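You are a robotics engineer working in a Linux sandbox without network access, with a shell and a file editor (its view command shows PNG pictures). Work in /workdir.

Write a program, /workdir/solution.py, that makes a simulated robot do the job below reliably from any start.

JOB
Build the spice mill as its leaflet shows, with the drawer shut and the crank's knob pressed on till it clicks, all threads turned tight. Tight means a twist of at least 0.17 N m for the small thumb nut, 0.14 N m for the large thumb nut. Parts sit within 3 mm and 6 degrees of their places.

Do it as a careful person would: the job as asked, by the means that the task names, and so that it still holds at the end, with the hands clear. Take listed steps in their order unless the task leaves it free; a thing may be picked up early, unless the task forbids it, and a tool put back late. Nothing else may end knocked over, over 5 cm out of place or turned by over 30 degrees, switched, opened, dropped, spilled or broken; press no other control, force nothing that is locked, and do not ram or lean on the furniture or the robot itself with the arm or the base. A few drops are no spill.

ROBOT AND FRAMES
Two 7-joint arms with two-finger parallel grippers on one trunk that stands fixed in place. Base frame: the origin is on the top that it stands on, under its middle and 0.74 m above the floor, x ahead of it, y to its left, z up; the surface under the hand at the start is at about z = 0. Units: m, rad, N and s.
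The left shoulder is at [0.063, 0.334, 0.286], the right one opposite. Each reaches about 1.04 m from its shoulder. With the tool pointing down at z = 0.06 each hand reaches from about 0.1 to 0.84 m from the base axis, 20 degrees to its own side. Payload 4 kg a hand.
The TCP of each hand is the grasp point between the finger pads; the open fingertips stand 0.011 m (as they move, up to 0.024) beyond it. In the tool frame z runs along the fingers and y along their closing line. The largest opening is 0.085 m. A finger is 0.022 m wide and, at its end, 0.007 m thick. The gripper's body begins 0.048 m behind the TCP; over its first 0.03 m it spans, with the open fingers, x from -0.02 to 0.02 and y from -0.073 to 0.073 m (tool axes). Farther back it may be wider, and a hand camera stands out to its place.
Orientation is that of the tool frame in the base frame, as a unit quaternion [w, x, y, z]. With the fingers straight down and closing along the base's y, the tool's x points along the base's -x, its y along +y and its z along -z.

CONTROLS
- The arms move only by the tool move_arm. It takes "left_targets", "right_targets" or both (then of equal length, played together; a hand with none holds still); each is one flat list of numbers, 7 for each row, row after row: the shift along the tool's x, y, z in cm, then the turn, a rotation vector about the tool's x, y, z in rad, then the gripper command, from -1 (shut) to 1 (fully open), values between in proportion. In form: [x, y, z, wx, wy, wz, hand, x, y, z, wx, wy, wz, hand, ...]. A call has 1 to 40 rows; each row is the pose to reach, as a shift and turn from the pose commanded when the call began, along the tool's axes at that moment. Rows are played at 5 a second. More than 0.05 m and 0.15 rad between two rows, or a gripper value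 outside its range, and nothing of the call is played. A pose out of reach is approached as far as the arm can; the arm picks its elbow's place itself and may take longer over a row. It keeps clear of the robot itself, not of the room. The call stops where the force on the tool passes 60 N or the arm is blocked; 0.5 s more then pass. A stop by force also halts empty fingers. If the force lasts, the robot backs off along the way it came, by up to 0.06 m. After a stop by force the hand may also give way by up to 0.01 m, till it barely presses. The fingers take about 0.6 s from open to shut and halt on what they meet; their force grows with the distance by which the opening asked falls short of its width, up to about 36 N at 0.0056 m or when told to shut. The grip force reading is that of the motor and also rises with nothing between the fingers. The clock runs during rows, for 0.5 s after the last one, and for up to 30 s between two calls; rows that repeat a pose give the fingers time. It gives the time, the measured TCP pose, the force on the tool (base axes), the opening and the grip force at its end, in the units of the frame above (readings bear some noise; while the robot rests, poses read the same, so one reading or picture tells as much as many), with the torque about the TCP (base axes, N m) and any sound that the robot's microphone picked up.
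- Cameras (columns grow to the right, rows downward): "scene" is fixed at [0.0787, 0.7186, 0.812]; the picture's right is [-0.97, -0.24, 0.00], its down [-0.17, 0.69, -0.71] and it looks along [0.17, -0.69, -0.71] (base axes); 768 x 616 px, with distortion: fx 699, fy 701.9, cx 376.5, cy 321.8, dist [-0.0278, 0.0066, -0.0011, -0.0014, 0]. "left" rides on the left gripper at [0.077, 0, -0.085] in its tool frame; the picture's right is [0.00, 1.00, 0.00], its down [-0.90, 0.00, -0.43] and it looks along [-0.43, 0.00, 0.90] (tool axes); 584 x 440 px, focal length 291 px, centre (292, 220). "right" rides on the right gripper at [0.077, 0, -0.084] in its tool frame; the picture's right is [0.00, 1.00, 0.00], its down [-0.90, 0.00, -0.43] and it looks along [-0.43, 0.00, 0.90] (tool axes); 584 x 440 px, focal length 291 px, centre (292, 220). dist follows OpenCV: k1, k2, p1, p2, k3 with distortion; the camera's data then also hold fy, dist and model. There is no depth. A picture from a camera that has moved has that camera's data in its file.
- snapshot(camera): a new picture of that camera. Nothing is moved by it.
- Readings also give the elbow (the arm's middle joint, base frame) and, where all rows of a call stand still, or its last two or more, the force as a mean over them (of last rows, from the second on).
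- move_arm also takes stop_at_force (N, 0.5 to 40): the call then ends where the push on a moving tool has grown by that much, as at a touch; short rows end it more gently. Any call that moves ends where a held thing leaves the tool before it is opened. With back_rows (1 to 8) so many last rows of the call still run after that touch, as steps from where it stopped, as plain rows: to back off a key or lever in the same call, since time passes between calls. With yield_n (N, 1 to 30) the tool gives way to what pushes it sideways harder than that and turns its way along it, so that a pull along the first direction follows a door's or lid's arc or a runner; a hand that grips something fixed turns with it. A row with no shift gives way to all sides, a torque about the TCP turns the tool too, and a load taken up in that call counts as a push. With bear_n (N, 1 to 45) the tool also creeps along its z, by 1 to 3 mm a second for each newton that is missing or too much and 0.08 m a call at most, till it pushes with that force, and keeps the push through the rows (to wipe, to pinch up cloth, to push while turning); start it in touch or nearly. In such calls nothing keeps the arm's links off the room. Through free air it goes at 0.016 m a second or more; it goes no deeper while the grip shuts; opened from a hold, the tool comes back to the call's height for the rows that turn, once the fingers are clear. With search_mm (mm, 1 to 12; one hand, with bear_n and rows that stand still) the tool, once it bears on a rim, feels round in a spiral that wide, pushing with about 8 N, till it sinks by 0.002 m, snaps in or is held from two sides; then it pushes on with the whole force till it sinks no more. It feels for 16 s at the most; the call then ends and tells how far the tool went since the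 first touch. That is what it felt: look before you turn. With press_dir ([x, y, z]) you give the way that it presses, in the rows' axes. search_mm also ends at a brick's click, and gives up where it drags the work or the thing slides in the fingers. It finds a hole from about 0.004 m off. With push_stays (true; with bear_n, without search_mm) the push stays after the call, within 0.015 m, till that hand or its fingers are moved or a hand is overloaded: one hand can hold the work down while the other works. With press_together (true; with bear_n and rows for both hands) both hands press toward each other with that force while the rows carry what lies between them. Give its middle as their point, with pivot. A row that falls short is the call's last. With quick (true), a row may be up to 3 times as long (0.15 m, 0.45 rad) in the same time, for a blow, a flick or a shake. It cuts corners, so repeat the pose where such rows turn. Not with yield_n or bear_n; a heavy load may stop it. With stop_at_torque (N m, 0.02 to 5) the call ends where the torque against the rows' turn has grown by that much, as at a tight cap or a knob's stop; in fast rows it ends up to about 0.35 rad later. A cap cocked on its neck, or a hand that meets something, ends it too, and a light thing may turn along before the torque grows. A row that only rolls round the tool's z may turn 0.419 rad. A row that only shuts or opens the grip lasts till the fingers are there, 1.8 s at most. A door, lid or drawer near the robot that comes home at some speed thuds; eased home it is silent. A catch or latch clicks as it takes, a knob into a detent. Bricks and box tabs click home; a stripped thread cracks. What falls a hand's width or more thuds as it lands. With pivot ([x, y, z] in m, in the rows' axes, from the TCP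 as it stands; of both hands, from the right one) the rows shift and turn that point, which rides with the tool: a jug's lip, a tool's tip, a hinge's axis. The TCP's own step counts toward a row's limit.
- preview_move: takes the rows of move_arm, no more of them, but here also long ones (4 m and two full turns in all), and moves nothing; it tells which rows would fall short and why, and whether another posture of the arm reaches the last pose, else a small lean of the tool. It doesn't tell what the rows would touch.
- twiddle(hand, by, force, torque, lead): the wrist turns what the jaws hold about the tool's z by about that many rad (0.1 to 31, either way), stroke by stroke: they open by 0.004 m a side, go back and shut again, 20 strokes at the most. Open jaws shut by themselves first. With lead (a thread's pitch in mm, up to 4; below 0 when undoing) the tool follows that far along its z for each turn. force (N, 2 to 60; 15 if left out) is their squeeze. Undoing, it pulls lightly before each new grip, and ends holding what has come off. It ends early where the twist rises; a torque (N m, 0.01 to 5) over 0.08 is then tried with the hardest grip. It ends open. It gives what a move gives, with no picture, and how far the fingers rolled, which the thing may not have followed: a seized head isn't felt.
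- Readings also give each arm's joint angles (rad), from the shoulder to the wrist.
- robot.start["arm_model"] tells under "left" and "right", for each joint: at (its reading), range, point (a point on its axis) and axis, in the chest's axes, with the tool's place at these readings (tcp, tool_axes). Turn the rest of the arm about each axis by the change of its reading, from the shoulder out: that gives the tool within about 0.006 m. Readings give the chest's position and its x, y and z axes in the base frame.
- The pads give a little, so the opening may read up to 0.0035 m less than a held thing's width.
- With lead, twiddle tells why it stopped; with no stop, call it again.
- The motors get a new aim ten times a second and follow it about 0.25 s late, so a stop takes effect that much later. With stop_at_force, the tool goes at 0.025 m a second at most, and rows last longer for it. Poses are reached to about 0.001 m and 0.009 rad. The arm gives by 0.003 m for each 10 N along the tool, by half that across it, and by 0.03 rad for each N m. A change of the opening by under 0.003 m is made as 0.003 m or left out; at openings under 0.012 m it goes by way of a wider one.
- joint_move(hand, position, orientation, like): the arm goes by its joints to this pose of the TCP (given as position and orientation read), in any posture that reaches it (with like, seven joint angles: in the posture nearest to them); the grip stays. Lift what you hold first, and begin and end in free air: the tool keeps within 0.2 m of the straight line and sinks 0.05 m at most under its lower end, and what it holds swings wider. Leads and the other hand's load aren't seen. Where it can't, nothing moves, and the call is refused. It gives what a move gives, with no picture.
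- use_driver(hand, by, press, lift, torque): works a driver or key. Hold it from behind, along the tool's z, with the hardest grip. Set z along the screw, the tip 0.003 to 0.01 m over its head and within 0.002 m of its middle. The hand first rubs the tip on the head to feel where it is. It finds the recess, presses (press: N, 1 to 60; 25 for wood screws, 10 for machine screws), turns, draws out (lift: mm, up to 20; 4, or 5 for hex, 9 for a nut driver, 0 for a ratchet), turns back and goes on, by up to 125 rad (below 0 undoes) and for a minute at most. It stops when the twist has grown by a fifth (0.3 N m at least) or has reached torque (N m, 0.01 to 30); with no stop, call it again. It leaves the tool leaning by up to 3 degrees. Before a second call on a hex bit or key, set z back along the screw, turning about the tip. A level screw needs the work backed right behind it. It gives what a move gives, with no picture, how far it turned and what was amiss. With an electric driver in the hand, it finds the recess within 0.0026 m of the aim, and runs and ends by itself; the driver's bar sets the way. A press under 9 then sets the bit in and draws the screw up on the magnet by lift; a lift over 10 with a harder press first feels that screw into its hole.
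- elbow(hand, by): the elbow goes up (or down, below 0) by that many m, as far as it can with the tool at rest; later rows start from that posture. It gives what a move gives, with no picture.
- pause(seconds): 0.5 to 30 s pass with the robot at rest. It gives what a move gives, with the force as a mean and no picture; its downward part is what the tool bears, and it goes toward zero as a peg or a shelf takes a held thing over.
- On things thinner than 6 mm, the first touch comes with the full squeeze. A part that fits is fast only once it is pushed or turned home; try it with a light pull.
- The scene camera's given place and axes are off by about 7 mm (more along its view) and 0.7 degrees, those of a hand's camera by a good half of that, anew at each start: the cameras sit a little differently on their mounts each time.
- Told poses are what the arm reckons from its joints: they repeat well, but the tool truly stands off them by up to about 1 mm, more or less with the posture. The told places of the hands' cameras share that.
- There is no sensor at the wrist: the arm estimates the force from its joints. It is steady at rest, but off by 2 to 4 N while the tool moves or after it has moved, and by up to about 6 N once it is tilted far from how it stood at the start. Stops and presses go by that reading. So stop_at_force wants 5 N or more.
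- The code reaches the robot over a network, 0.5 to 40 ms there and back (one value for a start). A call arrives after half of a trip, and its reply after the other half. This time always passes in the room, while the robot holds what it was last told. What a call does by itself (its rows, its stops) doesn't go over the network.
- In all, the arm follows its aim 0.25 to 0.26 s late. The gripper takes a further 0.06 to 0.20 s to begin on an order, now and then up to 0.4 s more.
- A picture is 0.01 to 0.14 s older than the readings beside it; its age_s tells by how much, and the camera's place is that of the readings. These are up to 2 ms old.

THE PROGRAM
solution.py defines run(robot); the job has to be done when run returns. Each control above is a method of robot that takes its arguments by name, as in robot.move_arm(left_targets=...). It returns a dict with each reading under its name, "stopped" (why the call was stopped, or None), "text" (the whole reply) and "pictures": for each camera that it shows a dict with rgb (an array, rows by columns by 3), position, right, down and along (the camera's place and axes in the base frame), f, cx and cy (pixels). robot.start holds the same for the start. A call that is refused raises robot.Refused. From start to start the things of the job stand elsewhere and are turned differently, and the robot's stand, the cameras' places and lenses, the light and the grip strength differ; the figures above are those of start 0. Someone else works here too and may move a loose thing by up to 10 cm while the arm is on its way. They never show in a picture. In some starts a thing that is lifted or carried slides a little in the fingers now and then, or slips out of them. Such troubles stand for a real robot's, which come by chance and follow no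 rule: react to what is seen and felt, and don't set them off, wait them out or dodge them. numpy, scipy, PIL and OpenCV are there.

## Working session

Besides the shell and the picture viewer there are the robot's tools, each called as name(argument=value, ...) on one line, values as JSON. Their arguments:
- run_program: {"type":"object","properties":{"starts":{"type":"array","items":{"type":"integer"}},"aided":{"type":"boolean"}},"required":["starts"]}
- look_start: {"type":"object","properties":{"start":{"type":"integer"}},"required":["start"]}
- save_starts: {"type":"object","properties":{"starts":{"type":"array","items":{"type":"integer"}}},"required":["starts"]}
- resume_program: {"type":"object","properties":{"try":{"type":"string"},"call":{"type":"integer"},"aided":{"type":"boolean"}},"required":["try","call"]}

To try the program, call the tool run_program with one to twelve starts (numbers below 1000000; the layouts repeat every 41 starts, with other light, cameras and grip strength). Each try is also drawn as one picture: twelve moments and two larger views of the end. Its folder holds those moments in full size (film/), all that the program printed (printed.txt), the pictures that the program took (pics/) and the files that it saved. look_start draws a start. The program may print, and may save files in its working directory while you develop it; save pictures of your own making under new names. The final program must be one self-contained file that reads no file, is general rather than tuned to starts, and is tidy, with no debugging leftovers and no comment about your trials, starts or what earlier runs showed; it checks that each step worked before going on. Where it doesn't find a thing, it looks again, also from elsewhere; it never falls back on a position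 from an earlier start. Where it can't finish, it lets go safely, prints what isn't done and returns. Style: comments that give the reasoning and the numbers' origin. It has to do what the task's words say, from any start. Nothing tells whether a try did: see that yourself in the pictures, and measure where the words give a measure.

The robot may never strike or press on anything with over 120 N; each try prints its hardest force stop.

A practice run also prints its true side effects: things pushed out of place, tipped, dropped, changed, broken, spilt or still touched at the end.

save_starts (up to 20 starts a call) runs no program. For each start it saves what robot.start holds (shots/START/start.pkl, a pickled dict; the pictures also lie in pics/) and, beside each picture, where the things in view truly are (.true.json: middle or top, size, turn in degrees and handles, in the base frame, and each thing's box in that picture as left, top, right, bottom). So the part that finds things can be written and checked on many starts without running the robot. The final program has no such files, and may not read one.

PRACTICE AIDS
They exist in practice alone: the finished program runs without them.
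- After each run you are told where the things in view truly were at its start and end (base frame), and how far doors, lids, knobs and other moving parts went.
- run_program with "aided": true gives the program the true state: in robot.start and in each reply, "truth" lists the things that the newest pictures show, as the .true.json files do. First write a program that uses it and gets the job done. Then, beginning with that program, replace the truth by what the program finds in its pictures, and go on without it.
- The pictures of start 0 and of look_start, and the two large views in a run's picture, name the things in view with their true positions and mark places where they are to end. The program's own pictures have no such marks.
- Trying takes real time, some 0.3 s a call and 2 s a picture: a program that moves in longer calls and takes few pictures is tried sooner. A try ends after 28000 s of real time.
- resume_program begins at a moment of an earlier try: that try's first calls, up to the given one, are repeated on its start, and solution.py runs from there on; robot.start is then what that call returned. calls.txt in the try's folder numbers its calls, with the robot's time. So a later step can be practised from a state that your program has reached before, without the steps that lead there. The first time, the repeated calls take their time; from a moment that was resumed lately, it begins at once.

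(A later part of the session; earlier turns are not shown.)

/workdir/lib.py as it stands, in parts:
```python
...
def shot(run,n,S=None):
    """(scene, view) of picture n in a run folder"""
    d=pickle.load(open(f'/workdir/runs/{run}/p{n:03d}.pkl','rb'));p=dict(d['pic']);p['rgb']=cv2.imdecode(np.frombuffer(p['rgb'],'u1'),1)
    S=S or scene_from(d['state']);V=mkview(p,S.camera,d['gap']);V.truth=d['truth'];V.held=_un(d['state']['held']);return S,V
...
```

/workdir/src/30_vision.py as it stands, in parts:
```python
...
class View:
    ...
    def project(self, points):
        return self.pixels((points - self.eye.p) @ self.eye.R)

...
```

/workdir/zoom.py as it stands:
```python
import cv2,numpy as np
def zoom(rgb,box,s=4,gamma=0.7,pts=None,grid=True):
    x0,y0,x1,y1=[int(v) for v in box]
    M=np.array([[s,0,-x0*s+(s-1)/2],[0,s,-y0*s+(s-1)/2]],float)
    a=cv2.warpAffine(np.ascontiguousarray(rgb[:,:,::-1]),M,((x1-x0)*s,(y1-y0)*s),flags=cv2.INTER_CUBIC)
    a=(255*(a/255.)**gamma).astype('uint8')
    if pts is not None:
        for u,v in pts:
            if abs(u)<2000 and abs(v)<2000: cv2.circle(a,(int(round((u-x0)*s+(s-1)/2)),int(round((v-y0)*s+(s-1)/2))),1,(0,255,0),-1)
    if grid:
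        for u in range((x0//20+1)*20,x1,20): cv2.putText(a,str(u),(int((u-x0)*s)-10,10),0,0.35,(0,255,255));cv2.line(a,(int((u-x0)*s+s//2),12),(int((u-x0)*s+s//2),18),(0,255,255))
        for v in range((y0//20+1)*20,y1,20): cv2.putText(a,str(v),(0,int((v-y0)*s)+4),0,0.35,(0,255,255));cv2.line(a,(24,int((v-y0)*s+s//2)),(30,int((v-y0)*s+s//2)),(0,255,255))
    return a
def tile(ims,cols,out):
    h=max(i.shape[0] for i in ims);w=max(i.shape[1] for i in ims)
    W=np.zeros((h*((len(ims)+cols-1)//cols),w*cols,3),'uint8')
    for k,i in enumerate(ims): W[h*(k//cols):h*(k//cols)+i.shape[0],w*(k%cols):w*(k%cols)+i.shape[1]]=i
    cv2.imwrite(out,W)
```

```bash
cd /workdir && cat src/50_plan.py
```

```text
# ---------------------------------------------------------------- reach
# The right arm does all the work. Its link lengths are those of robot.start['arm_model'].

SHOULDER = vec(0.06, -0.33, 0.286)
UPPER_ARM, FOREARM, HAND = 0.421, 0.314, 0.31


def posture(tool, shoulder=SHOULDER):
    """The joint angles that reach a pose with the elbow up; None if one is near its end.

    The wrist also has to stay off the shoulder's axis, and may be nearly straight only while it
    isn't twisted: else joints would whirl. Swung past 1.47 rad, the arm would near the mast.
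    """
    reach = tool.p - HAND * tool.R[:, 2] - shoulder
    out, span = np.hypot(*reach[:2]), norm(reach)
    swing = np.arctan2(reach[1], reach[0])
    if not (0.252 < span < 0.72 and out > 0.14 and (swing < 1.47 or out < 0.24)):
        return None
    bend = np.arccos((span ** 2 - UPPER_ARM ** 2 - FOREARM ** 2) / (2 * UPPER_ARM * FOREARM))
    lift = np.arctan2(out, reach[2]) - np.arctan2(FOREARM * np.sin(bend),
                                                  UPPER_ARM + FOREARM * np.cos(bend))
    wrist = (rot_z(swing) @ rot_y(lift + bend)).T @ tool.R
    twist, tip = -np.arctan2(wrist[1, 2], wrist[0, 2]), np.arccos(np.clip(wrist[2, 2], -1, 1))
    roll = np.arctan2(wrist[2, 1], wrist[2, 0])
    if abs(twist) < np.clip(6 * tip, 0.3, 2.2) and 0.03 < tip < 1.95 and abs(roll) < 2.92:
        return vec(swing, lift, 0, bend, twist, tip, roll)
    return None


def reachable(poses):
    """Whether the arm can go through these poses, without a joint leaping from one to the next."""
    joints = [posture(tool) for tool in poses]
    return all(q is not None for q in joints) and (np.abs(np.diff(joints, axis=0)) < 0.6).all()


def glide(a, b, step=0.04, long_way=False):
    """Poses from a to b, a row apart; a level closing line stays level."""
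    angles = angles_of(a)
    turn = wrap(angles_of(b) - angles)
    turn[0] -= long_way * np.copysign(2 * PI, turn[0])
    n = int(max(norm(b.p - a.p) / step, norm(turn) / 0.13) - 0.01) + 1
    return [tool_pose(a.p + s * (b.p - a.p), *(angles + s * turn)) for s in np.arange(1, n + 1) / n]


def upright(tool):
    return tool_pose(tool.p, tool.yaw)


def hub(scene, tool, hang=0.0):
    """The nearest pose over the table's open middle, where the hand may turn and cross.

    It is clear of the arms' columns, the leaflet and the counter, and so high that a load which
    hangs `hang` under the TCP passes 4 cm over the finished mill.
    """
    x = np.clip(tool.p[0], 0.28, 0.45)
    side = np.sqrt(0.56 ** 2 - (x - SHOULDER[0]) ** 2)
    y = np.clip(tool.p[1], max(scene.counter + 0.12, SHOULDER[1] - side), SHOULDER[1] + side)
    # A leaning hand has its wrist farther out, and may have to come nearer to the shoulder.
    hubs = [Pose((x, SHOULDER[1] + share * (y - SHOULDER[1]), max(0.29, 0.25 + hang)), tool.R)
            for share in (1, 0.85, 0.7, 0.5)]
    return next((pose for pose in hubs if reachable([pose])), hubs[0])


def ways_up(scene, tool, hang=0.0):
    """Ways to the hub, best first: straight up as far as the arm's reach allows, then over.

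    Each begins at the top of its rise. A step aside there leads round a column.
    """
    top = hub(scene, tool, hang)
    for aside, height in itertools.product((0, -0.05, 0.05), (0.2, 0.14, 0.09, 0.05, 0.02, 0)):
        risen = tool.at_height(min(tool.p[2] + height, top.p[2]))
        via = risen.shifted((0, aside, 0))
        path = [risen] + bool(aside) * glide(risen, via) + glide(via, top)
        if reachable(glide(tool, risen) + path):
            yield path


# ---------------------------------------------------------------- room to move

NEAR = 12 * MM      # what is farther off than this doesn't count


class Obstacle:
    """A convex body with all that lies under it: a hand clear of that can also come from above."""

    def __init__(self, points, owner=None):
        shadow = np.vstack([points, points * (1, 1, 0) - UP])
        self.solid, self.owner = Solid(shadow), owner
        self.low, self.high = shadow.min(0) - NEAR, shadow.max(0) + NEAR

    def clearance(self, points):
        points = points[points[:, 2] < self.high[2]]
        points = points[((points > self.low) & (points < self.high)).all(1)]
        return self.solid.outside(points).min(initial=NEAR)


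def furniture(scene):
    """The robot's own columns and camera mast, the wall, the counter and what stands on it."""
    wall, counter = scene.wall / MM, scene.counter / MM
    return [circle(50, 700, 60, -330), circle(60, 900, 60, 330), circle(55, 110), circle(30, 900),
            box((wall, 2000), (-2000, 2000), [900]), box((-500, 2000), (-2000, counter), [172]),
            box((-500, 2000), (-2000, counter - 60), [420])]


class Grasp:
    """A pose at which the jaws close on a part, and how the part then sits in the hand."""

    def __init__(self, hold, at, floor, yaw, lean, aside, part_pose):
        # A leaning pad dips one corner. That corner goes to `floor`, and a point up to `aside` mm
        # from the tip's middle toward it goes over `at`, so that a low part is still well covered.
        tool, aside = tool_pose((0, 0, 0), yaw, lean), min(aside, 14 * abs(lean)) * MM
        anchor = tool(vec(-np.sign(lean) * aside, 0, fingertip(hold.width)))
        height = floor + (PAD_HALF - aside) * abs(np.sin(lean))
        self.hold, self.tool = hold, tool.shifted(vec(at[0], at[1], height) - anchor)
        self.held = self.tool.inverse() * part_pose


LEANS = (0, 0.25, -0.25, 0.45, -0.45, 0.65, -0.65, 0.8, -0.8)
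MOST_LEAN = 1       # beyond this the hand's body or its camera would meet the table


def levelled(pose, about):
    """A propped part as the jaws will right it, by turning it about this point of its own."""
    axis = pose.R[:, 2]
    return pose.turned(np.cross(axis, UP) * np.sign(axis[2]) * (abs(axis[2]) > 0.9), pose(about))


def grasps(kind, pose):
    """All ways to take a part that rests at `pose`."""
    found = []
    if pose.R[2, 2] > 0.9:
        for hold in kind.holds:
            level = levelled(pose, hold.at + hold.floor * UP)
            found += [Grasp(hold, level(hold.at), level.p[2] + hold.floor, yaw, lean,
                            11 if hold.floor < 5 * MM else 6, level) for lean in LEANS
                      for yaw in (headings(24) if hold.sides is None else level.yaw + hold.sides)]
        return found
    # A part is turned over about the closing line, so that line has to be its y axis. Of a round
    # part that stands on its head, any level line can count as that.
    pose = levelled(pose, kind.middle)
    lying, bottom = pose.R[2, 2] > -0.9, pose(kind.points)[:, 2].min()
    if lying:
        readings = [pose] + kind.reversible * [pose * Pose(kind.height * UP, rot_y(PI))]
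    else:
        readings = [pose.turned(yaw * UP) for yaw in headings(12)]
    for reading in readings:
        at = reading(kind.waist.at)
        floor = max(bottom + kind.waist.floor, at[2] - PAD_HALF)
        found += [Grasp(kind.waist, at, floor, yaw, lean, 11 if lying else 6, reading)
                  for yaw in reading.yaw + headings(2) for lean in LEANS + (0.92, -0.92)]
    return found


def tight_grasps(kind, pose, square_to):
    """Rough ways to take a part that is hemmed in: with little play, or off the pads' middle.

    A lying part is taken at any angle: the jaws turn it straight as they close. If it is too long
    for them, they take just its top centimetre, which is the rim of the upper burr's disc.
    """
    pose = levelled(pose, kind.middle)
    points, axis, found = pose(kind.points), pose.R[:, 2], []
    bottom, top, at = points[:, 2].min(), points[:, 2].max(), pose(kind.middle)
    crest = points[points[:, 2] > top - 0.012]
    trunk = pose(kind.filling[np.abs(kind.filling - kind.middle)[:, 2] < 2 * PAD_HALF])
    for yaw, offset in itertools.product(square_to + headings(36), spread(8 * MM, 4 * MM)):
        across = heading(yaw + PI / 2)
        if abs(axis[2]) > 0.9:
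            holds = [(hold.width, pose(hold.at), hold.floor)
                     for hold in kind.holds if hold.sides is None]
        elif np.ptp(points @ across) < 0.07:
            holds = [(np.ptp(trunk @ across), at, max(1.5 * MM, at[2] - bottom - under))
                     for under in (PAD_HALF, 4 * MM)]
        elif np.ptp(crest @ across) < 0.025:
            holds = [(np.ptp(crest @ across), crest.mean(0), top - 0.012 - bottom)]
        else:
            continue
        askew = abs(axis @ heading(yaw) * axis @ across)
        for width, middle, floor in holds:
            hold = Hold(width / MM, 0, spare=3, cost=2 * askew + 0.5 * bool(offset), rough=True)
            place = middle + offset * heading(yaw)
            found += [Grasp(hold, place, bottom + floor, yaw, lean, 0, pose) for lean in LEANS]
    return found


class Move:
    """A plan to take a part by `grasp` to the pose `goal`, on a seat or on the table."""

    def __init__(self, part, grasp, goal, seat, cost, blockers):
        self.part, self.grasp, self.goal, self.seat = part, grasp, goal, seat
        self.cost, self.blockers = cost, blockers
        self.way_in = self.way_over = None

    @property
    def tool(self):
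        return self.goal * self.grasp.held.inverse()

    @property
    def hover(self):
        """Where the hand waits over the goal, and from where it goes straight down."""
        return self.tool.raised(self.seat.hover() if self.seat else 0.03)

    @property
    def room(self):
        """Points all over the hand and its load, at both ends of the move."""
        hand, load = gripper(self.grasp.hold.opening).points, self.part.kind.filling
        return np.vstack([self.grasp.tool(hand), self.tool(hand), self.goal(load)])


class Planner:
    """Weighs the ways to move one part among all the other things."""

    BLOCKED = 10    # the cost of a loose part that would have to be put aside first

    def __init__(self, scene, part=None):
        self.scene, self.part, self.known, self.ways = scene, part, {}, {}
        self.obstacles = [Obstacle(body, thing)
                          for thing in scene.things(part) for body in thing.bodies]
        self.obstacles += [Obstacle(body) for body in furniture(scene)]
        self.obstacles += [Obstacle(stray, 'stray') for stray in scene.strays]
        self.lows, self.highs = np.stack([(o.low, o.high) for o in self.obstacles], axis=1)
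        self.mill = [scene.mill] + [p for p in scene.parts if p.state == Part.MOUNTED]
        self.loose = scene.loose(part)

    def near(self, points):
        """(owner, clearance) of each obstacle near these points."""
        close = ((self.lows < points.max(0)) & (self.highs > points.min(0))).all(1)
        return [(o.owner, o.clearance(points)) for o in itertools.compress(self.obstacles, close)]

    def judge(self, spares):
        """(cost, loose parts in the way) from (owner, room to spare) pairs."""
        blockers = {owner for owner, spare in spares if spare < 0 and owner in self.loose}
        if any(spare < 0 and owner not in blockers and owner != 'stray' for owner, spare in spares):
            return np.inf, set()
        tightness = max((np.clip(1 - spare / (8 * MM), 0, 2) for _, spare in spares), default=0)
        return tightness + self.BLOCKED * len(blockers), blockers

    def hand_cost(self, tool, gap):
        """What it costs to have the hand here: (cost, loose parts in the way)."""
        key = (gap, *(tool.p / MM).round(), *tool.R.round(2).flat)
            self.known[key] = np.inf, set()
            joints, hand = posture(tool), gripper(gap)
            body = tool(hand.body)
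            if joints is not None and body[:, 2].min() > 8 * MM:
                # The fingers have to work close to the mill, whose place is known best.
                spares = [(owner, room - 2 * MM * (owner not in self.mill))
                          for owner, room in self.near(tool(hand.fingers))]
                spares += [(owner, room - 3 * MM) for owner, room in self.near(body)]
                cost, blockers = self.judge(spares)
                strain = 2 * max(abs(joints[6]) - 2.6, 0) + 2 * max(0.5 - joints[5], 0)
                # With the camera on the low side, it sees things at a grazing angle.
                lean = 0.5 * tilt_of(tool) + 0.3 * max(-lean_of(tool), 0)
                self.known[key] = cost + strain + lean, blockers

    def load_cost(self, pose):
        """What it costs to have the part here, leaving out the mill on which it is to go."""
        near = self.near(pose(self.part.kind.filling))
        return self.judge([(owner, room - 2 * MM) for owner, room in near
                           if owner not in self.mill])

    def clear(self, path, points):
        """Whether points that ride with the tool pass everything by 6 mm, once it has set off."""
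        tools = (tool for a, b in zip(path, path[1:]) for tool in glide(a, b, 0.015))
        return all(room > 6 * MM or owner == 'stray'
                   for tool in tools for owner, room in self.near(tool(points)))

    def way_up(self, tool, points, hang=0.0):
        """The best of the `ways_up` on which these points are clear, or None."""
        paths = ways_up(self.scene, tool, hang)
        return next((path for path in paths if self.clear(path, points)), None)

    def way_in(self, tool, gap):
        """The poses from an upright hand at the hub down to over `tool`, or None."""
        path = self.way_up(tool.raised(0.02), gripper(gap).points)
        turn = path and glide(path[-1], upright(path[-1]))
        return (path + turn)[::-1] if path and reachable(turn) else None

    def route(self, move):
        """Fill in the move's paths; says whether there are any."""
        grasp, load = move.grasp, move.grasp.held(self.part.kind.filling)
        points = np.vstack([gripper(grasp.hold.width).points, load])
        hang = max(-(load @ tool.R[2]).min() for tool in (grasp.tool, move.tool))
        if grasp not in self.ways:
            self.ways[grasp] = self.way_in(grasp.tool, grasp.hold.opening)
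        move.way_in = self.ways[grasp]
        if not (move.way_in and reachable(glide(move.tool, move.hover))):
            return False
        out = self.way_up(grasp.tool.raised(0.02), points, hang)
        back = out and self.way_up(move.hover, points, hang)
        for long_way in (False, True) if back else ():
            across = glide(out[-1], back[-1], long_way=long_way)
            if reachable(across) and self.clear(out[-1:] + across, points):
                move.way_over = out + across + back[-2::-1]
                return True
        return False

    def moves(self, choice, goals, seat=None):
        """The moves by a grasp in `choice` to one of the (pose, cost) `goals`, best first."""
        part, found = self.part, []
        stages = seat.stages if seat else lambda goal: [goal]
        loads = [self.load_cost(stages(goal)[0]) for goal, _ in goals]
        for grasp in choice:
            hold, tool_at = grasp.hold, grasp.held.inverse()
            first = self.hand_cost(grasp.tool, hold.opening)
            if first[0] == np.inf:
                continue
            # A grasp that went wrong is the last to be tried again.
            shunned = 3 * sum(grasp.tool.angle_to(tool) < 0.5 for tool in part.failed)
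            # Only from the low side does the camera see which way up the lower burr has landed.
            shunned += 2 * (part.fell and part.kind is LOWER_BURR and lean_of(grasp.tool) > 0.1)
            for (goal, extra), load in zip(goals, loads):
                tool = goal * tool_at
                if abs(tool.R[2, 1]) > 0.02 or abs(lean_of(tool)) > MOST_LEAN:
                    continue
                if not seat:        # a part that was stood up may have to drop the last bit
                    drop = max(0.0, 1.4 * MM - tool(gripper(hold.width).fingers)[:, 2].min())
                    goal = goal.raised(drop)
                    extra += drop / (8 * MM) if drop < 15 * MM else np.inf
                elif not seat.allows(grasp, tool):
                    continue
                ends = [self.hand_cost(at * tool_at, hold.opening) for at in stages(goal)]
                costs, blockers = zip(first, load, *ends)
                turn = abs(wrap(tool.yaw - grasp.tool.yaw))
                cost = sum(costs[:2]) + max(costs[2:]) + extra + hold.cost + shunned + 0.1 * turn
                if cost < np.inf:
                    found.append(Move(part, grasp, goal, seat, cost, set().union(*blockers)))
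        return sorted(found, key=lambda move: move.cost)

    def best(self, pose, goals, seat=None):
        """The best move for which there is a route, of the part at `pose` to one of the goals."""
        moves = self.moves(grasps(self.part.kind, pose), goals, seat)
        return next(filter(self.route, moves[:300]), None)

    def to_seat(self, seat, pose=None):
        goals = [(goal, 0) for goal in seat.goals(self.scene)]
        return self.best(pose or self.part.pose, goals, seat)

    def free_places(self, shun):
        """The roomiest places on the table within easy reach, away from the points `shun`."""
        scene = self.scene
        places = level_shifts(0.36, 0.02) + scene.mill.pose.p
        out = norm((places - SHOULDER)[:, :2])
        places = places[(np.abs(places[:, 0] - 0.36) < 0.16) & (out > 0.3) & (out < 0.6)
                        & (places[:, 1] > scene.counter + 0.1)]
        room = np.min([o.solid.outside(places) for o in self.obstacles], axis=0)
        room = np.minimum(room, norm((places[:, None] - np.array(shun))[..., :2]).min(1) - 0.06)
        found = []
        while len(found) < 3:
            found.append(places[room.argmax()])
            room[norm(places - found[-1]) < 0.08] = -1
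        return found

    def to_table(self, shun, seat=None, needed=()):
        """The best move to a free place.

        It is to be one from where the part can go on `seat`, or one that leaves the room free
        which is `needed` (as sets of points) for other moves.
        """
        kind, pose, goals = self.part.kind, self.part.pose, []
        for (rank, place), tilt, yaw in itertools.product(
                enumerate(self.free_places(shun)), kind.tilts, pose.yaw + headings(12)):
            goal = Pose(place, rot_z(yaw)) * kind.resting(tilt)
            there = Obstacle(goal(kind.points))
            in_the_way = any(there.clearance(room) < 6 * MM for room in needed)
            goals.append((goal, 0.2 * rank + 2 * abs(tilt - kind.tilts[0]) + 5 * in_the_way))
        troubles = self.weigh_ahead(self.moves(grasps(kind, pose), goals), seat, goals)
        if all(move.blockers for move in troubles):
            choice = sorted(tight_grasps(kind, pose, self.scene.mill.pose.yaw),
                            key=lambda g: self.hand_cost(g.tool, g.hold.opening)[0] + g.hold.cost)
            troubles.update(self.weigh_ahead(self.moves(choice[:60], goals), seat, goals))
        return min(troubles, key=troubles.get, default=None)

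    def weigh_ahead(self, moves, seat, goals):
        """For the best of these moves to each goal, how much else has to be moved for the seat.

        That is 1 for each part in the way of this move or the next, and a half more if the next
        can only stand the part up.
        """
        kind, troubles = self.part.kind, {}
        standing = [(goal, cost) for goal, cost in goals if goal.R[2, 2] > 0.9]
        for move in moves:
            goal = move.goal
            stands = goal.R[2, 2] > 0.9
            axis = 0 if kind.turns and stands else 2        # only this axis tells two poses apart
            known = any(norm(goal(kind.middle) - old.goal(kind.middle)) < 0.04
                        and goal.R[:, axis] @ old.goal.R[:, axis] > 0.8 for old in troubles)
            if known or not self.route(move):
                continue
            onward = [self.to_seat(seat, goal) if seat else move]
            if not stands and (not onward[0] or onward[0].blockers - move.blockers):
                onward.append(self.best(goal, standing))
            counts = [len(move.blockers | then.blockers) + i / 2
                      for i, then in enumerate(onward) if then]
            troubles[move] = min(counts, default=len(move.blockers) + 9 - goal.R[2, 2])
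            if troubles[move] == len(move.blockers):
                break
        return troubles
```

```bash
cd /workdir && export OMP_NUM_THREADS=1 OPENBLAS_NUM_THREADS=1 && cat > t79.py <<'E'
from lib import *
ims=[]
for n in (346,349,352,373):
    S,V=shot('035_start77',n)
    T=V.truth;T=T if isinstance(T,list) else T['things']
    t=[t for t in T if t['name']=='crank'];print(n,t)
    c=V.project(np.array([[.548,-.78,.012]]))[0]
    r=75 if n!=373 else 200
    ims.append(zoom(V.rgb,(c[0]-r,c[1]-r,c[0]+r,c[1]+r),3 if n!=373 else 1,.6,np.zeros((0,2)),grid=False))
tile(ims,4,'v/a.png')
E
python t79.py
```

```text
346 [{'name': 'crank', 'centre': [0.547, -0.789, 0.012], 'size': [0.108, 0.028, 0.028], 'yaw': -122.0, 'tilt': 90, 'foot_top_z': [-0.006, 0.03]}]
349 [{'name': 'crank', 'centre': [0.547, -0.789, 0.012], 'size': [0.108, 0.028, 0.028], 'yaw': -122.0, 'tilt': 90, 'foot_top_z': [-0.006, 0.03]}]
352 [{'name': 'crank', 'centre': [0.547, -0.789, 0.012], 'size': [0.108, 0.028, 0.028], 'yaw': -122.0, 'tilt': 90, 'foot_top_z': [-0.006, 0.03]}]
373 [{'name': 'crank', 'centre': [0.547, -0.789, 0.012], 'size': [0.108, 0.028, 0.028], 'yaw': -122.0, 'tilt': 90, 'foot_top_z': [-0.006, 0.03]}]
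```

View /workdir/v/a.png

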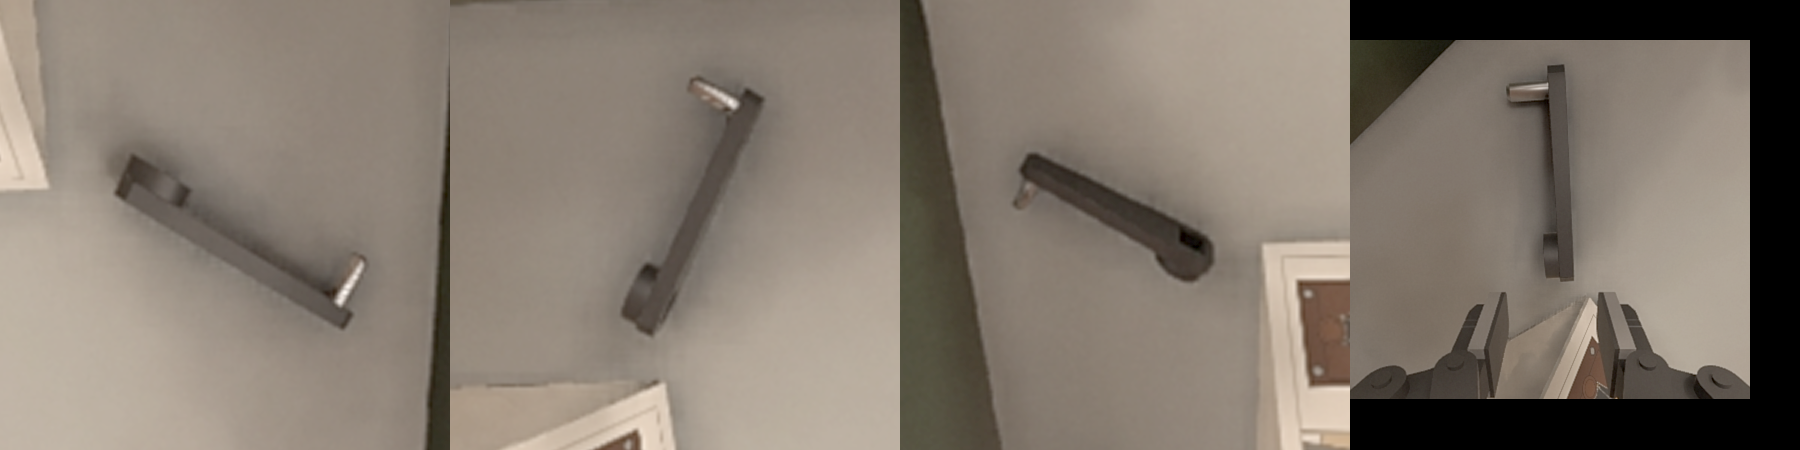

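```bash
cd /workdir && export OMP_NUM_THREADS=1 OPENBLAS_NUM_THREADS=1 && cat t47.py; cat t69.py; cat t66.py | head -30; ls runs | cut -c1-3 | sort | uniq -c | tr '\n' ' '
```

```text
import glob,re,pickle,numpy as np,sys
NM={'drawer':'mill drawer','burr ring':'green burr ring','washer':'red fibre washer','lid':'hopper lid','collar':'steel collar','knob':'crank knob'}
nm=0;ns=0
for d in sorted(sum([glob.glob(f'runs/{r}_start*') for r in sys.argv[1:]],[])):
    try: L=open(d+'/log.txt').read().split('\n')
    except: continue
    nm+=sum(l.startswith('MOVE') for l in L)
    for i,l in enumerate(L):
        if l.startswith('MISHAP Slip'):
            ns+=1
            mv=next(x for x in L[i::-1] if x.startswith('MOVE'));name=re.match(r'MOVE (.*?) (seat|ASIDE)',mv)[1]
            fr=np.array(eval(re.search(r'from (\[.*?\])',mv)[1]));to=np.array(eval(re.search(r'to (\[.*?\])',mv)[1]))
            at=np.array(eval(re.search(r'(\[[-\d., ]*\]) yaw',L[i-1])[1]));row=re.search(r'row (\d+)',l);n=re.search(r' n(\d+)',L[i-1])
            pic=next((int(x.split()[0]) for x in L[i:] if x.endswith('PIC')),None);res=''
            prev=next((int(x.split()[0]) for x in L[i::-1] if x.endswith('PIC')),None)
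            def tr(k):
                t=pickle.load(open(f'{d}/p{k:03d}.pkl','rb'))['truth'] or []
                t=t if isinstance(t,list) else t['things']
                return [x for x in t if x['name']==NM.get(name,name)]
            if pic:
                c=tr(pic)
                res=' '.join(f"{np.round(np.array(x['centre'])*1e3).astype(int).tolist()} d={np.linalg.norm(np.array(x['centre'][:2])*1e3-at[:2]):.0f}" for x in c)
            print(d[5:],name,'row',row and row[1],'/',n and n[1],'z',int(at[2]),'from pick',int(np.linalg.norm((at-fr)[:2])),'to goal',int(np.linalg.norm((at-to)[:2])),'thud' in L[i-1],'->',res)
print(ns,'slips in',nm,'moves')
import glob,pickle,sys
for d in sorted(sum([glob.glob(f'runs/{r}_start*') for r in sys.argv[1:]],[])):
    seen={}
    for f in sorted(glob.glob(d+'/p[0-9]*.pkl')):
        t=pickle.load(open(f,'rb'))['truth'] or [];t=t if isinstance(t,list) else t['things']
        for x in t:
            if x.get('tilt',0)>3 and x['name'] not in('crank knob','spice mill leaflet'): seen.setdefault((x['name'],round(x['tilt']/10)*10),[]).append(f[-7:-4])
    if seen: print(d[5:],{k:(v[0],v[-1]) for k,v in seen.items()})
exec(open('lib.py').read())
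def hunt_views(run,k=0,n=3):
    L=open(f'runs/{run}/log.txt').read().split('\n');i=[j for j,l in enumerate(L) if l.startswith('HUNT')][k]
    ns=[int(l.split()[0]) for l in L[i:] if l.endswith('PIC')][:n]
    S,V=shot(run,ns[0]);Vs=[V]+[shot(run,m,S)[1] for m in ns[1:]]
    name=L[i][5:].split(' [')[0].split(' None')[0]
    p=next(p for p in S.parts if p.kind.name==name and p.state==Part.LOST)
    return S,Vs,p
if __name__=='__main__':
  ims=[]
  for run in ('033_start55','033_start57'):
    S,Vs,p=hunt_views(run);k=p.kind;others=S.things(p);masks=S.masks(Vs,p)
    near=[(a-.17,a+.17) for a in p.middle[:2]];best=[]
    for tilt in (0,.2,-.2):
        t=time.time();rest=k.resting(tilt);main=rest(k.solids[0].points);offset=main.mean(0)*(1,1,0)
        places=spots('wood',.034,.027,near,Vs,masks,50)
        starts=[[Pose(pl-rot_z(y)@offset,rot_z(y))*rest for y in headings(57)] for pl in places]
        fits=best_fits(k,starts,level_shifts(SPOT,.0025),Vs,masks,others,most=8)
        for q,f in fits[:4]:
            free=freedoms(5*MM*np.eye(3),0.1*np.eye(3));g=fit(k,f,Vs,others,free,(5,3,3,3,2,2,1.5));q2=match(k,g,Vs,others)[0];best.append((q2,g))
            print(run,tilt,len(places),round(q,2),np.round(f(k.middle),3),round(f.yaw,2),S.could_be(p,f),'->',round(q2,2),np.round(g(k.middle),3),round(g.yaw,2),g.R[2],S.could_be(p,g),round(time.time()-t))
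    g=max(best,key=lambda b:b[0])[1]
    ims+=[draw(V,[Thing(k,g)],others,s=None,box='auto') for V in Vs]
  tile(ims,3,'v/a.png')
      1 003       1 004       6 005       1 006       1 007       1 008       1 009       1 010       1 011       1 012       3 013       3 014       1 015       3 016       2 017       2 018       2 019       1 020       1 021       4 022       1 023       1 024       1 025       1 026       8 027       2 028      10 029      12 030      12 031      12 032      12 033      12 034      12 035 
```

```bash
cd /workdir && export OMP_NUM_THREADS=1 OPENBLAS_NUM_THREADS=1 && python t47.py 027 028 029 030 031 032 033 034 035 | cut -c1-170; python t69.py 027 028 029 030 031 032 033 034 035 | cut -c1-250
```

```text
027_start19 knob row 2 / 2 z 58 from pick 9 to goal 68 False -> 
029_start10 pillar row 1 / 15 z 79 from pick 1 to goal 273 False -> [265, -630, 18] d=87 [245, -713, 18] d=2
029_start10 collar row 2 / 2 z 45 from pick 0 to goal 433 False -> [86, -709, 4] d=2
029_start13 drawer row 1 / 16 z 80 from pick 1 to goal 248 False -> [62, 150, 19] d=27
029_start13 knob row 5 / 16 z 206 from pick 0 to goal 244 False -> 
029_start19 lower burr row 9 / 12 z 289 from pick 59 to goal 46 True -> [488, -109, 7] d=44
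029_start19 burr ring row 6 / 15 z 258 from pick 7 to goal 231 True -> [415, -317, 18] d=52
029_start19 burr ring row 4 / 15 z 177 from pick 0 to goal 211 False -> [414, -313, 18] d=4
029_start8 copper bush row 2 / 2 z 47 from pick 0 to goal 261 False -> [170, -245, 5] d=12
029_start8 small thumb nut row 1 / 16 z 74 from pick 1 to goal 277 False -> [382, 249, 7] d=7 [395, -185, 125] d=432
029_start8 collar row 13 / 16 z 289 from pick 255 to goal 56 True -> [428, -478, 8] d=315
030_start25 burr ring row 5 / 14 z 230 from pick 0 to goal 222 True -> [229, -246, 18] d=25
030_start25 small thumb nut row 1 / 19 z 57 from pick 1 to goal 410 False -> [116, 31, 7] d=239 [279, 207, 7] d=3
030_start25 small thumb nut row 6 / 12 z 251 from pick 0 to goal 68 True -> 
030_start26 large thumb nut row 5 / 26 z 191 from pick 1 to goal 101 True -> [501, -316, 7] d=37
030_start30 drawer row 4 / 15 z 164 from pick 0 to goal 172 False -> [216, 60, 19] d=12
030_start30 pillar row 4 / 14 z 179 from pick 0 to goal 180 False -> [395, -186, 84] d=128 [301, -171, 9] d=34
030_start30 hopper row 8 / 11 z 293 from pick 55 to goal 62 True -> [494, -23, 23] d=71
030_start30 small thumb nut row 2 / 2 z 49 from pick 0 to goal 273 False -> [189, -141, 7] d=4 [395, -185, 125] d=209
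030_start30 collar row 8 / 13 z 290 from pick 22 to goal 103 True -> [287, -34, 4] d=28
030_start31 hopper row 8 / 15 z 278 from pick 55 to goal 211 True -> [391, 205, 23] d=55
030_start31 small thumb nut row 8 / 19 z 284 from pick 91 to goal 333 True -> [265, 224, 7] d=35 [88, 61, 7] d=229
030_start31 small thumb nut row 4 / 11 z 180 from pick 0 to goal 2 False -> 
031_start16 drawer row 8 / 8 z 81 from pick 194 to goal 22 False -> [298, -216, 24] d=20
031_start16 lower burr row 4 / 16 z 180 from pick 0 to goal 261 False -> [494, -447, 7] d=4
031_start16 burr ring row 4 / 25 z 193 from pick 1 to goal 215 False -> 
031_start22 washer row 4 / 4 z 56 from pick 193 to goal 0 False -> [345, -135, 115] d=342 [228, 290, 4] d=106
031_start31 burr ring row 6 / 6 z 67 from pick 374 to goal 0 True -> 
031_start35 copper bush row 1 / 28 z 64 from pick 1 to goal 466 False -> [258, -562, 9] d=7
031_start35 pillar row 1 / 24 z 63 from pick 0 to goal 526 False -> [257, -479, 18] d=12 [395, -385, 84] d=165
031_start35 washer row 6 / 25 z 234 from pick 16 to goal 343 True -> 
031_start35 collar row 6 / 28 z 225 from pick 1 to goal 396 True -> 
031_start36 lower burr row 4 / 23 z 170 from pick 0 to goal 451 False -> [314, -772, 23] d=17
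031_start36 washer row 3 / 9 z 43 from pick 125 to goal 0 False -> [114, -2019, -729] d=1872 [241, -256, 4] d=282
031_start37 washer row 8 / 22 z 289 from pick 34 to goal 121 True -> [345, -135, 115] d=291 [489, -56, 4] d=264
031_start37 small thumb nut row 4 / 30 z 182 from pick 13 to goal 135 False -> [195, 27, 7] d=65 [295, 67, 7] d=59
031_start38 lower burr row 10 / 23 z 290 from pick 58 to goal 252 True -> [309, -465, 7] d=28
031_start38 upper burr row 5 / 6 z 79 from pick 340 to goal 0 False -> [516, -586, 16] d=182
031_start38 hopper row 4 / 16 z 172 from pick 0 to goal 249 False -> [383, -256, 23] d=2
031_start38 washer row 4 / 29 z 154 from pick 0 to goal 109 False -> [211, -165, 4] d=223 [347, -108, 4] d=93
031_start38 collar row 12 / 16 z 290 from pick 161 to goal 106 True -> [327, -581, 4] d=30
031_start38 knob row 1 / 30 z 72 from pick 0 to goal 26 False -> 
031_start7 hopper row 16 / 27 z 294 from pick 95 to goal 165 True -> [455, -151, 23] d=25
032_start49 upper burr row 3 / 13 z 230 from pick 0 to goal 164 False -> [570, -124, 16] d=92
032_start51 small thumb nut row 12 / 14 z 290 from pick 159 to goal 40 True -> [395, -485, 125] d=192 [454, -179, 7] d=137
033_start53 burr ring row 5 / 18 z 246 from pick 1 to goal 340 True -> [252, 22, 29] d=59
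033_start55 drawer row 8 / 8 z 88 from pick 256 to goal 30 False -> [263, -49, 26] d=18
033_start57 drawer row 3 / 15 z 83 from pick 199 to goal 25 False -> [304, -214, 25] d=18
033_start58 upper burr row 4 / 16 z 230 from pick 0 to goal 153 False -> [501, -372, 16] d=116
033_start59 small thumb nut row 10 / 16 z 290 from pick 138 to goal 152 True -> [255, 56, 7] d=106 [395, -185, 125] d=304
033_start61 hopper row 4 / 15 z 215 from pick 0 to goal 279 False -> [402, 170, 23] d=5
033_start62 drawer row None / 12 z 85 from pick 208 to goal 24 False -> [249, -58, 19] d=11
033_start62 drawer row 8 / 8 z 101 from pick 41 to goal 50 False -> [249, -57, 19] d=16
033_start63 washer row 7 / 19 z 289 from pick 250 to goal 67 True -> [344, -135, 115] d=223 [319, 81, 4] d=6
034_start57 lower burr row 9 / 16 z 290 from pick 70 to goal 205 True -> [440, -448, 11] d=44
034_start57 upper burr row 6 / 15 z 339 from pick 7 to goal 146 True -> [469, -423, 16] d=93
034_start57 upper burr row 25 / 25 z 292 from pick 28 to goal 0 True -> [590, -475, 16] d=134
034_start57 burr ring row 4 / 19 z 187 from pick 1 to goal 377 False -> [91, -435, 18] d=7
034_start64 copper bush row 6 / 16 z 247 from pick 0 to goal 307 True -> [333, -375, 5] d=53
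034_start64 hopper row 1 / 14 z 76 from pick 0 to goal 250 False -> [380, 142, 23] d=1
034_start64 small thumb nut row 2 / 2 z 48 from pick 0 to goal 439 False -> [538, 134, 7] d=409 [130, 167, 7] d=1
034_start65 small thumb nut row 18 / 19 z 170 from pick 181 to goal 1 False -> [395, -29, 131] d=2 [395, -185, 125] d=158
034_start66 upper burr row 4 / 13 z 250 from pick 0 to goal 154 False -> [586, -194, 43] d=68
034_start67 pillar row 5 / 17 z 231 from pick 0 to goal 321 False -> [612, -642, 9] d=33 [523, -394, 18] d=240
034_start67 hopper row 2 / 2 z 64 from pick 1 to goal 295 False -> [473, -76, 23] d=58
034_start67 knob row 1 / 24 z 56 from pick 0 to goal 194 False -> 
034_start68 burr ring row 9 / 14 z 290 from pick 90 to goal 129 True -> [312, -535, 18] d=160
035_start59 drawer row 17 / 21 z 303 from pick 260 to goal 69 True -> [307, 87, 19] d=146
035_start66 burr ring row 2 / 2 z 61 from pick 1 to goal 222 False -> [220, -273, 18] d=21
035_start66 hopper row 4 / 24 z 195 from pick 0 to goal 344 False -> [528, 222, 23] d=12
035_start75 small thumb nut row 5 / 13 z 216 from pick 0 to goal 123 True -> [275, -86, 7] d=2 [395, -285, 125] d=230
035_start75 crank row 20 / 27 z 289 from pick 109 to goal 150 True -> [292, -339, 14] d=42
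035_start77 lower burr row 1 / 15 z 48 from pick 0 to goal 224 False -> [361, -729, 7] d=4
035_start77 crank row 6 / 23 z 224 from pick 40 to goal 287 True -> [547, -789, 12] d=44
035_start79 burr ring row 2 / 2 z 61 from pick 0 to goal 195 False -> [221, -469, 18] d=24
035_start79 small thumb nut row 5 / 16 z 217 from pick 1 to goal 278 True -> 
035_start79 small thumb nut row 5 / 21 z 190 from pick 0 to goal 425 True -> [233, -154, 7] d=116 [244, -339, 7] d=207
035_start80 burr ring row 4 / 22 z 186 from pick 0 to goal 536 False -> [525, -349, 18] d=5
035_start83 small thumb nut row 1 / 16 z 67 from pick 1 to goal 268 False -> [211, -75, 7] d=82 [203, 7, 7] d=4
035_start83 crank row 1 / 18 z 57 from pick 1 to goal 109 False -> [510, -54, 14] d=35
035_start84 small thumb nut row 10 / 15 z 290 from pick 166 to goal 114 True -> [292, 165, 7] d=38 [345, -135, 125] d=266
81 slips in 1890 moves
027_start1 {('crank', 0): ('413', '448'), ('steel collar', 0): ('429', '448')}
027_start19 {('crank', 0): ('314', '366'), ('steel collar', 0): ('330', '366')}
027_start2 {('crank', 0): ('412', '448'), ('steel collar', 0): ('428', '448')}
027_start3 {('crank', 0): ('353', '417'), ('steel collar', 0): ('396', '417')}
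027_start39 {('crank', 0): ('389', '439'), ('steel collar', 0): ('405', '439')}
027_start4 {('crank', 0): ('301', '343'), ('steel collar', 0): ('317', '343')}
027_start6 {('crank', 0): ('371', '409'), ('steel collar', 0): ('387', '409')}
029_start10 {('red fibre washer', 0): ('243', '243'), ('crank', 0): ('361', '428'), ('steel collar', 0): ('394', '428')}
029_start11 {('crank', 0): ('338', '388'), ('steel collar', 0): ('354', '388')}
029_start12 {('crank', 0): ('328', '388'), ('steel collar', 0): ('354', '388')}
029_start13 {('crank', 0): ('331', '381'), ('steel collar', 0): ('347', '381')}
029_start14 {('crank', 0): ('323', '358'), ('steel collar', 0): ('339', '358')}
029_start15 {('crank', 0): ('331', '381'), ('steel collar', 0): ('347', '381')}
029_start18 {('crank', 0): ('321', '358'), ('steel collar', 0): ('337', '358')}
029_start19 {('crank', 0): ('380', '430'), ('steel collar', 0): ('396', '430')}
029_start8 {('crank', 0): ('338', '485'), ('steel collar', 60): ('351', '378'), ('steel collar', 90): ('386', '485')}
029_start9 {('crank', 0): ('328', '363'), ('steel collar', 0): ('344', '363')}
030_start20 {('crank', 0): ('318', '368'), ('steel collar', 0): ('334', '368')}
030_start21 {('crank', 0): ('334', '384'), ('steel collar', 0): ('350', '384')}
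030_start23 {('crank', 0): ('338', '373'), ('steel collar', 0): ('354', '373')}
030_start24 {('crank', 0): ('314', '349'), ('steel collar', 0): ('330', '349')}
030_start25 {('small thumb nut', 90): ('297', '340'), ('small thumb nut', 180): ('363', '508'), ('crank', 0): ('428', '473'), ('steel collar', 0): ('452', '473')}
030_start26 {('crank', 0): ('422', '475'), ('steel collar', 0): ('438', '475'), ('large thumb nut', 180): ('452', '519')}
030_start27 {('crank', 0): ('380', '417'), ('steel collar', 0): ('396', '417')}
030_start28 {('crank', 0): ('352', '389'), ('steel collar', 0): ('368', '389')}
030_start29 {('crank', 0): ('328', '378'), ('steel collar', 0): ('344', '378')}
030_start30 {('pillar', 90): ('152', '194'), ('crank', 0): ('420', '470'), ('steel collar', 0): ('451', '470')}
030_start31 {('small thumb nut', 90): ('248', '387')}
030_start32 {('crank', 0): ('305', '340'), ('steel collar', 0): ('321', '340')}
031_start16 {('mill drawer', 10): ('067', '095'), ('pillar', 90): ('192', '218'), ('green burr ring', 90): ('246', '256'), ('green burr ring', 180): ('279', '629'), ('crank', 0): ('456', '556'), ('steel collar', 0): ('486', '556'), ('large thumb nut'
031_start22 {('pillar', 90): ('132', '158'), ('green burr ring', 90): ('186', '196'), ('small thumb nut', 90): ('298', '311'), ('crank', 0): ('435', '542'), ('steel collar', 90): ('457', '470'), ('steel collar', 0): ('484', '542'), ('large thumb nut'
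031_start27 {('lower burr', 90): ('070', '083'), ('copper bush', 90): ('146', '156'), ('copper bush', 180): ('178', '818'), ('upper burr', 100): ('201', '211'), ('pillar', 90): ('259', '298'), ('pillar', 180): ('298', '818'), ('red fibre washer', 90)
031_start31 {('copper bush', 90): ('085', '095'), ('pillar', 90): ('176', '245'), ('green burr ring', 180): ('293', '554'), ('small thumb nut', 90): ('366', '483')}
031_start33 {('lower burr', 90): ('067', '077'), ('copper bush', 180): ('120', '544'), ('pillar', 90): ('204', '214'), ('small thumb nut', 90): ('345', '376'), ('crank', 0): ('452', '544'), ('steel collar', 90): ('467', '544')}
031_start34 {('lower burr', 90): ('069', '079'), ('upper burr', 100): ('141', '151'), ('green burr ring', 90): ('228', '238'), ('red fibre washer', 90): ('284', '311'), ('crank', 0): ('427', '508'), ('steel collar', 90): ('442', '473'), ('steel colla
031_start35 {('lower burr', 90): ('081', '091'), ('copper bush', 90): ('134', '161'), ('upper burr', 100): ('208', '239'), ('green burr ring', 90): ('362', '372'), ('green burr ring', 180): ('379', '379')}
031_start36 {('lower burr', 90): ('067', '093'), ('upper burr', 100): ('154', '234'), ('pillar', 90): ('277', '348'), ('red fibre washer', 90): ('413', '588')}
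031_start37 {('copper bush', 90): ('119', '144'), ('pillar', 90): ('207', '238'), ('green burr ring', 90): ('281', '291'), ('red fibre washer', 90): ('355', '365'), ('small thumb nut', 180): ('430', '665'), ('crank', 0): ('537', '593'), ('steel colla
031_start38 {('upper burr', 100): ('140', '152'), ('pillar', 90): ('197', '284'), ('small thumb nut', 90): ('432', '436'), ('small thumb nut', 180): ('447', '713'), ('crank', 0): ('567', '618'), ('steel collar', 0): ('599', '618')}
031_start5 {('lower burr', 90): ('082', '092'), ('pillar', 90): ('176', '259'), ('green burr ring', 90): ('287', '297'), ('red fibre washer', 90): ('359', '369')}
031_start7 {('lower burr', 90): ('080', '090'), ('copper bush', 90): ('134', '144'), ('red fibre washer', 90): ('439', '449'), ('small thumb nut', 90): ('528', '599'), ('crank', 0): ('676', '786'), ('steel collar', 90): ('691', '749'), ('steel collar
032_start42 {('crank', 0): ('336', '371'), ('steel collar', 0): ('352', '371')}
032_start43 {('crank', 0): ('326', '362'), ('steel collar', 0): ('342', '362')}
032_start44 {('crank', 0): ('323', '360'), ('steel collar', 0): ('339', '360')}
032_start45 {('crank', 0): ('322', '357'), ('steel collar', 0): ('338', '357')}
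032_start46 {('crank', 0): ('368', '418'), ('steel collar', 0): ('384', '418')}
032_start47 {('crank', 0): ('322', '357'), ('steel collar', 0): ('338', '357')}
032_start48 {('crank', 0): ('319', '372'), ('steel collar', 0): ('335', '372')}
032_start49 {('upper burr', 100): ('100', '170')}
032_start50 {('crank', 0): ('337', '372'), ('steel collar', 0): ('353', '372')}
032_start51 {('small thumb nut', 180): ('268', '448'), ('crank', 0): ('339', '391'), ('steel collar', 0): ('357', '391')}
032_start52 {('crank', 0): ('316', '368'), ('steel collar', 0): ('332', '368')}
033_start49 {('crank', 0): ('336', '373'), ('steel collar', 0): ('354', '373')}
033_start53 {('green burr ring', 90): ('038', '186'), ('crank', 0): ('363', '413'), ('steel collar', 0): ('379', '413')}
033_start54 {('crank', 0): ('342', '394'), ('steel collar', 0): ('360', '394')}
033_start55 {('mill drawer', 0): ('035', '035'), ('mill drawer', 10): ('070', '112')}
033_start56 {('crank', 0): ('338', '390'), ('steel collar', 0): ('356', '390')}
033_start57 {('mill drawer', 0): ('050', '050'), ('mill drawer', 10): ('059', '101')}
033_start58 {('upper burr', 100): ('127', '169')}
033_start59 {('small thumb nut', 180): ('273', '455'), ('crank', 0): ('345', '384'), ('steel collar', 0): ('356', '384')}
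033_start60 {('crank', 0): ('316', '366'), ('steel collar', 0): ('332', '366')}
033_start61 {('mill drawer', 0): ('051', '051'), ('crank', 0): ('352', '404'), ('steel collar', 0): ('368', '404')}
033_start62 {('mill drawer', 10): ('109', '113'), ('crank', 0): ('432', '484'), ('steel collar', 0): ('450', '484')}
033_start63 {('crank', 0): ('337', '372'), ('steel collar', 0): ('353', '372')}
034_start55 {('crank', 0): ('347', '386'), ('steel collar', 0): ('365', '386')}
034_start57 {('lower burr', 10): ('083', '108'), ('upper burr', 100): ('149', '201'), ('crank', 0): ('445', '495'), ('steel collar', 0): ('461', '495')}
034_start58 {('crank', 0): ('355', '392'), ('steel collar', 0): ('371', '392')}
034_start64 {('crank', 0): ('423', '458'), ('steel collar', 0): ('439', '458')}
034_start65 {('crank', 0): ('351', '412'), ('steel collar', 0): ('367', '412')}
034_start66 {('mill drawer', 0): ('035', '035'), ('upper burr', 60): ('122', '164')}
034_start67 {('pillar', 90): ('140', '225'), ('pillar', 180): ('233', '559'), ('crank', 0): ('436', '472'), ('steel collar', 0): ('452', '472')}
034_start68 {('crank', 0): ('361', '396'), ('steel collar', 0): ('377', '396')}
034_start69 {('crank', 0): ('337', '374'), ('steel collar', 0): ('353', '374')}
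034_start70 {('crank', 0): ('334', '384'), ('steel collar', 0): ('350', '384')}
034_start71 {('crank', 0): ('337', '372'), ('steel collar', 0): ('353', '372')}
034_start72 {('crank', 0): ('324', '376'), ('steel collar', 0): ('340', '376')}
035_start59 {('crank', 0): ('361', '396'), ('steel collar', 0): ('377', '396')}
035_start66 {('crank', 0): ('352', '389'), ('steel collar', 0): ('368', '389')}
035_start73 {('crank', 0): ('312', '347'), ('steel collar', 0): ('328', '347')}
035_start74 {('crank', 0): ('319', '369'), ('steel collar', 0): ('335', '369')}
035_start75 {('crank', 0): ('350', '387'), ('steel collar', 0): ('366', '387')}
035_start76 {('crank', 0): ('326', '361'), ('steel collar', 0): ('342', '361')}
035_start77 {('crank', 90): ('346', '716'), ('crank', 70): ('652', '652')}
035_start78 {('crank', 0): ('348', '383'), ('steel collar', 0): ('364', '383')}
035_start79 {('small thumb nut', 180): ('311', '321'), ('small thumb nut', 90): ('333', '337'), ('crank', 0): ('463', '500'), ('steel collar', 0): ('479', '500')}
035_start80 {('crank', 0): ('367', '421'), ('steel collar', 0): ('385', '421')}
035_start83 {('crank', 0): ('353', '388'), ('steel collar', 0): ('369', '388')}
035_start84 {('crank', 0): ('343', '381'), ('steel collar', 0): ('359', '381')}
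```

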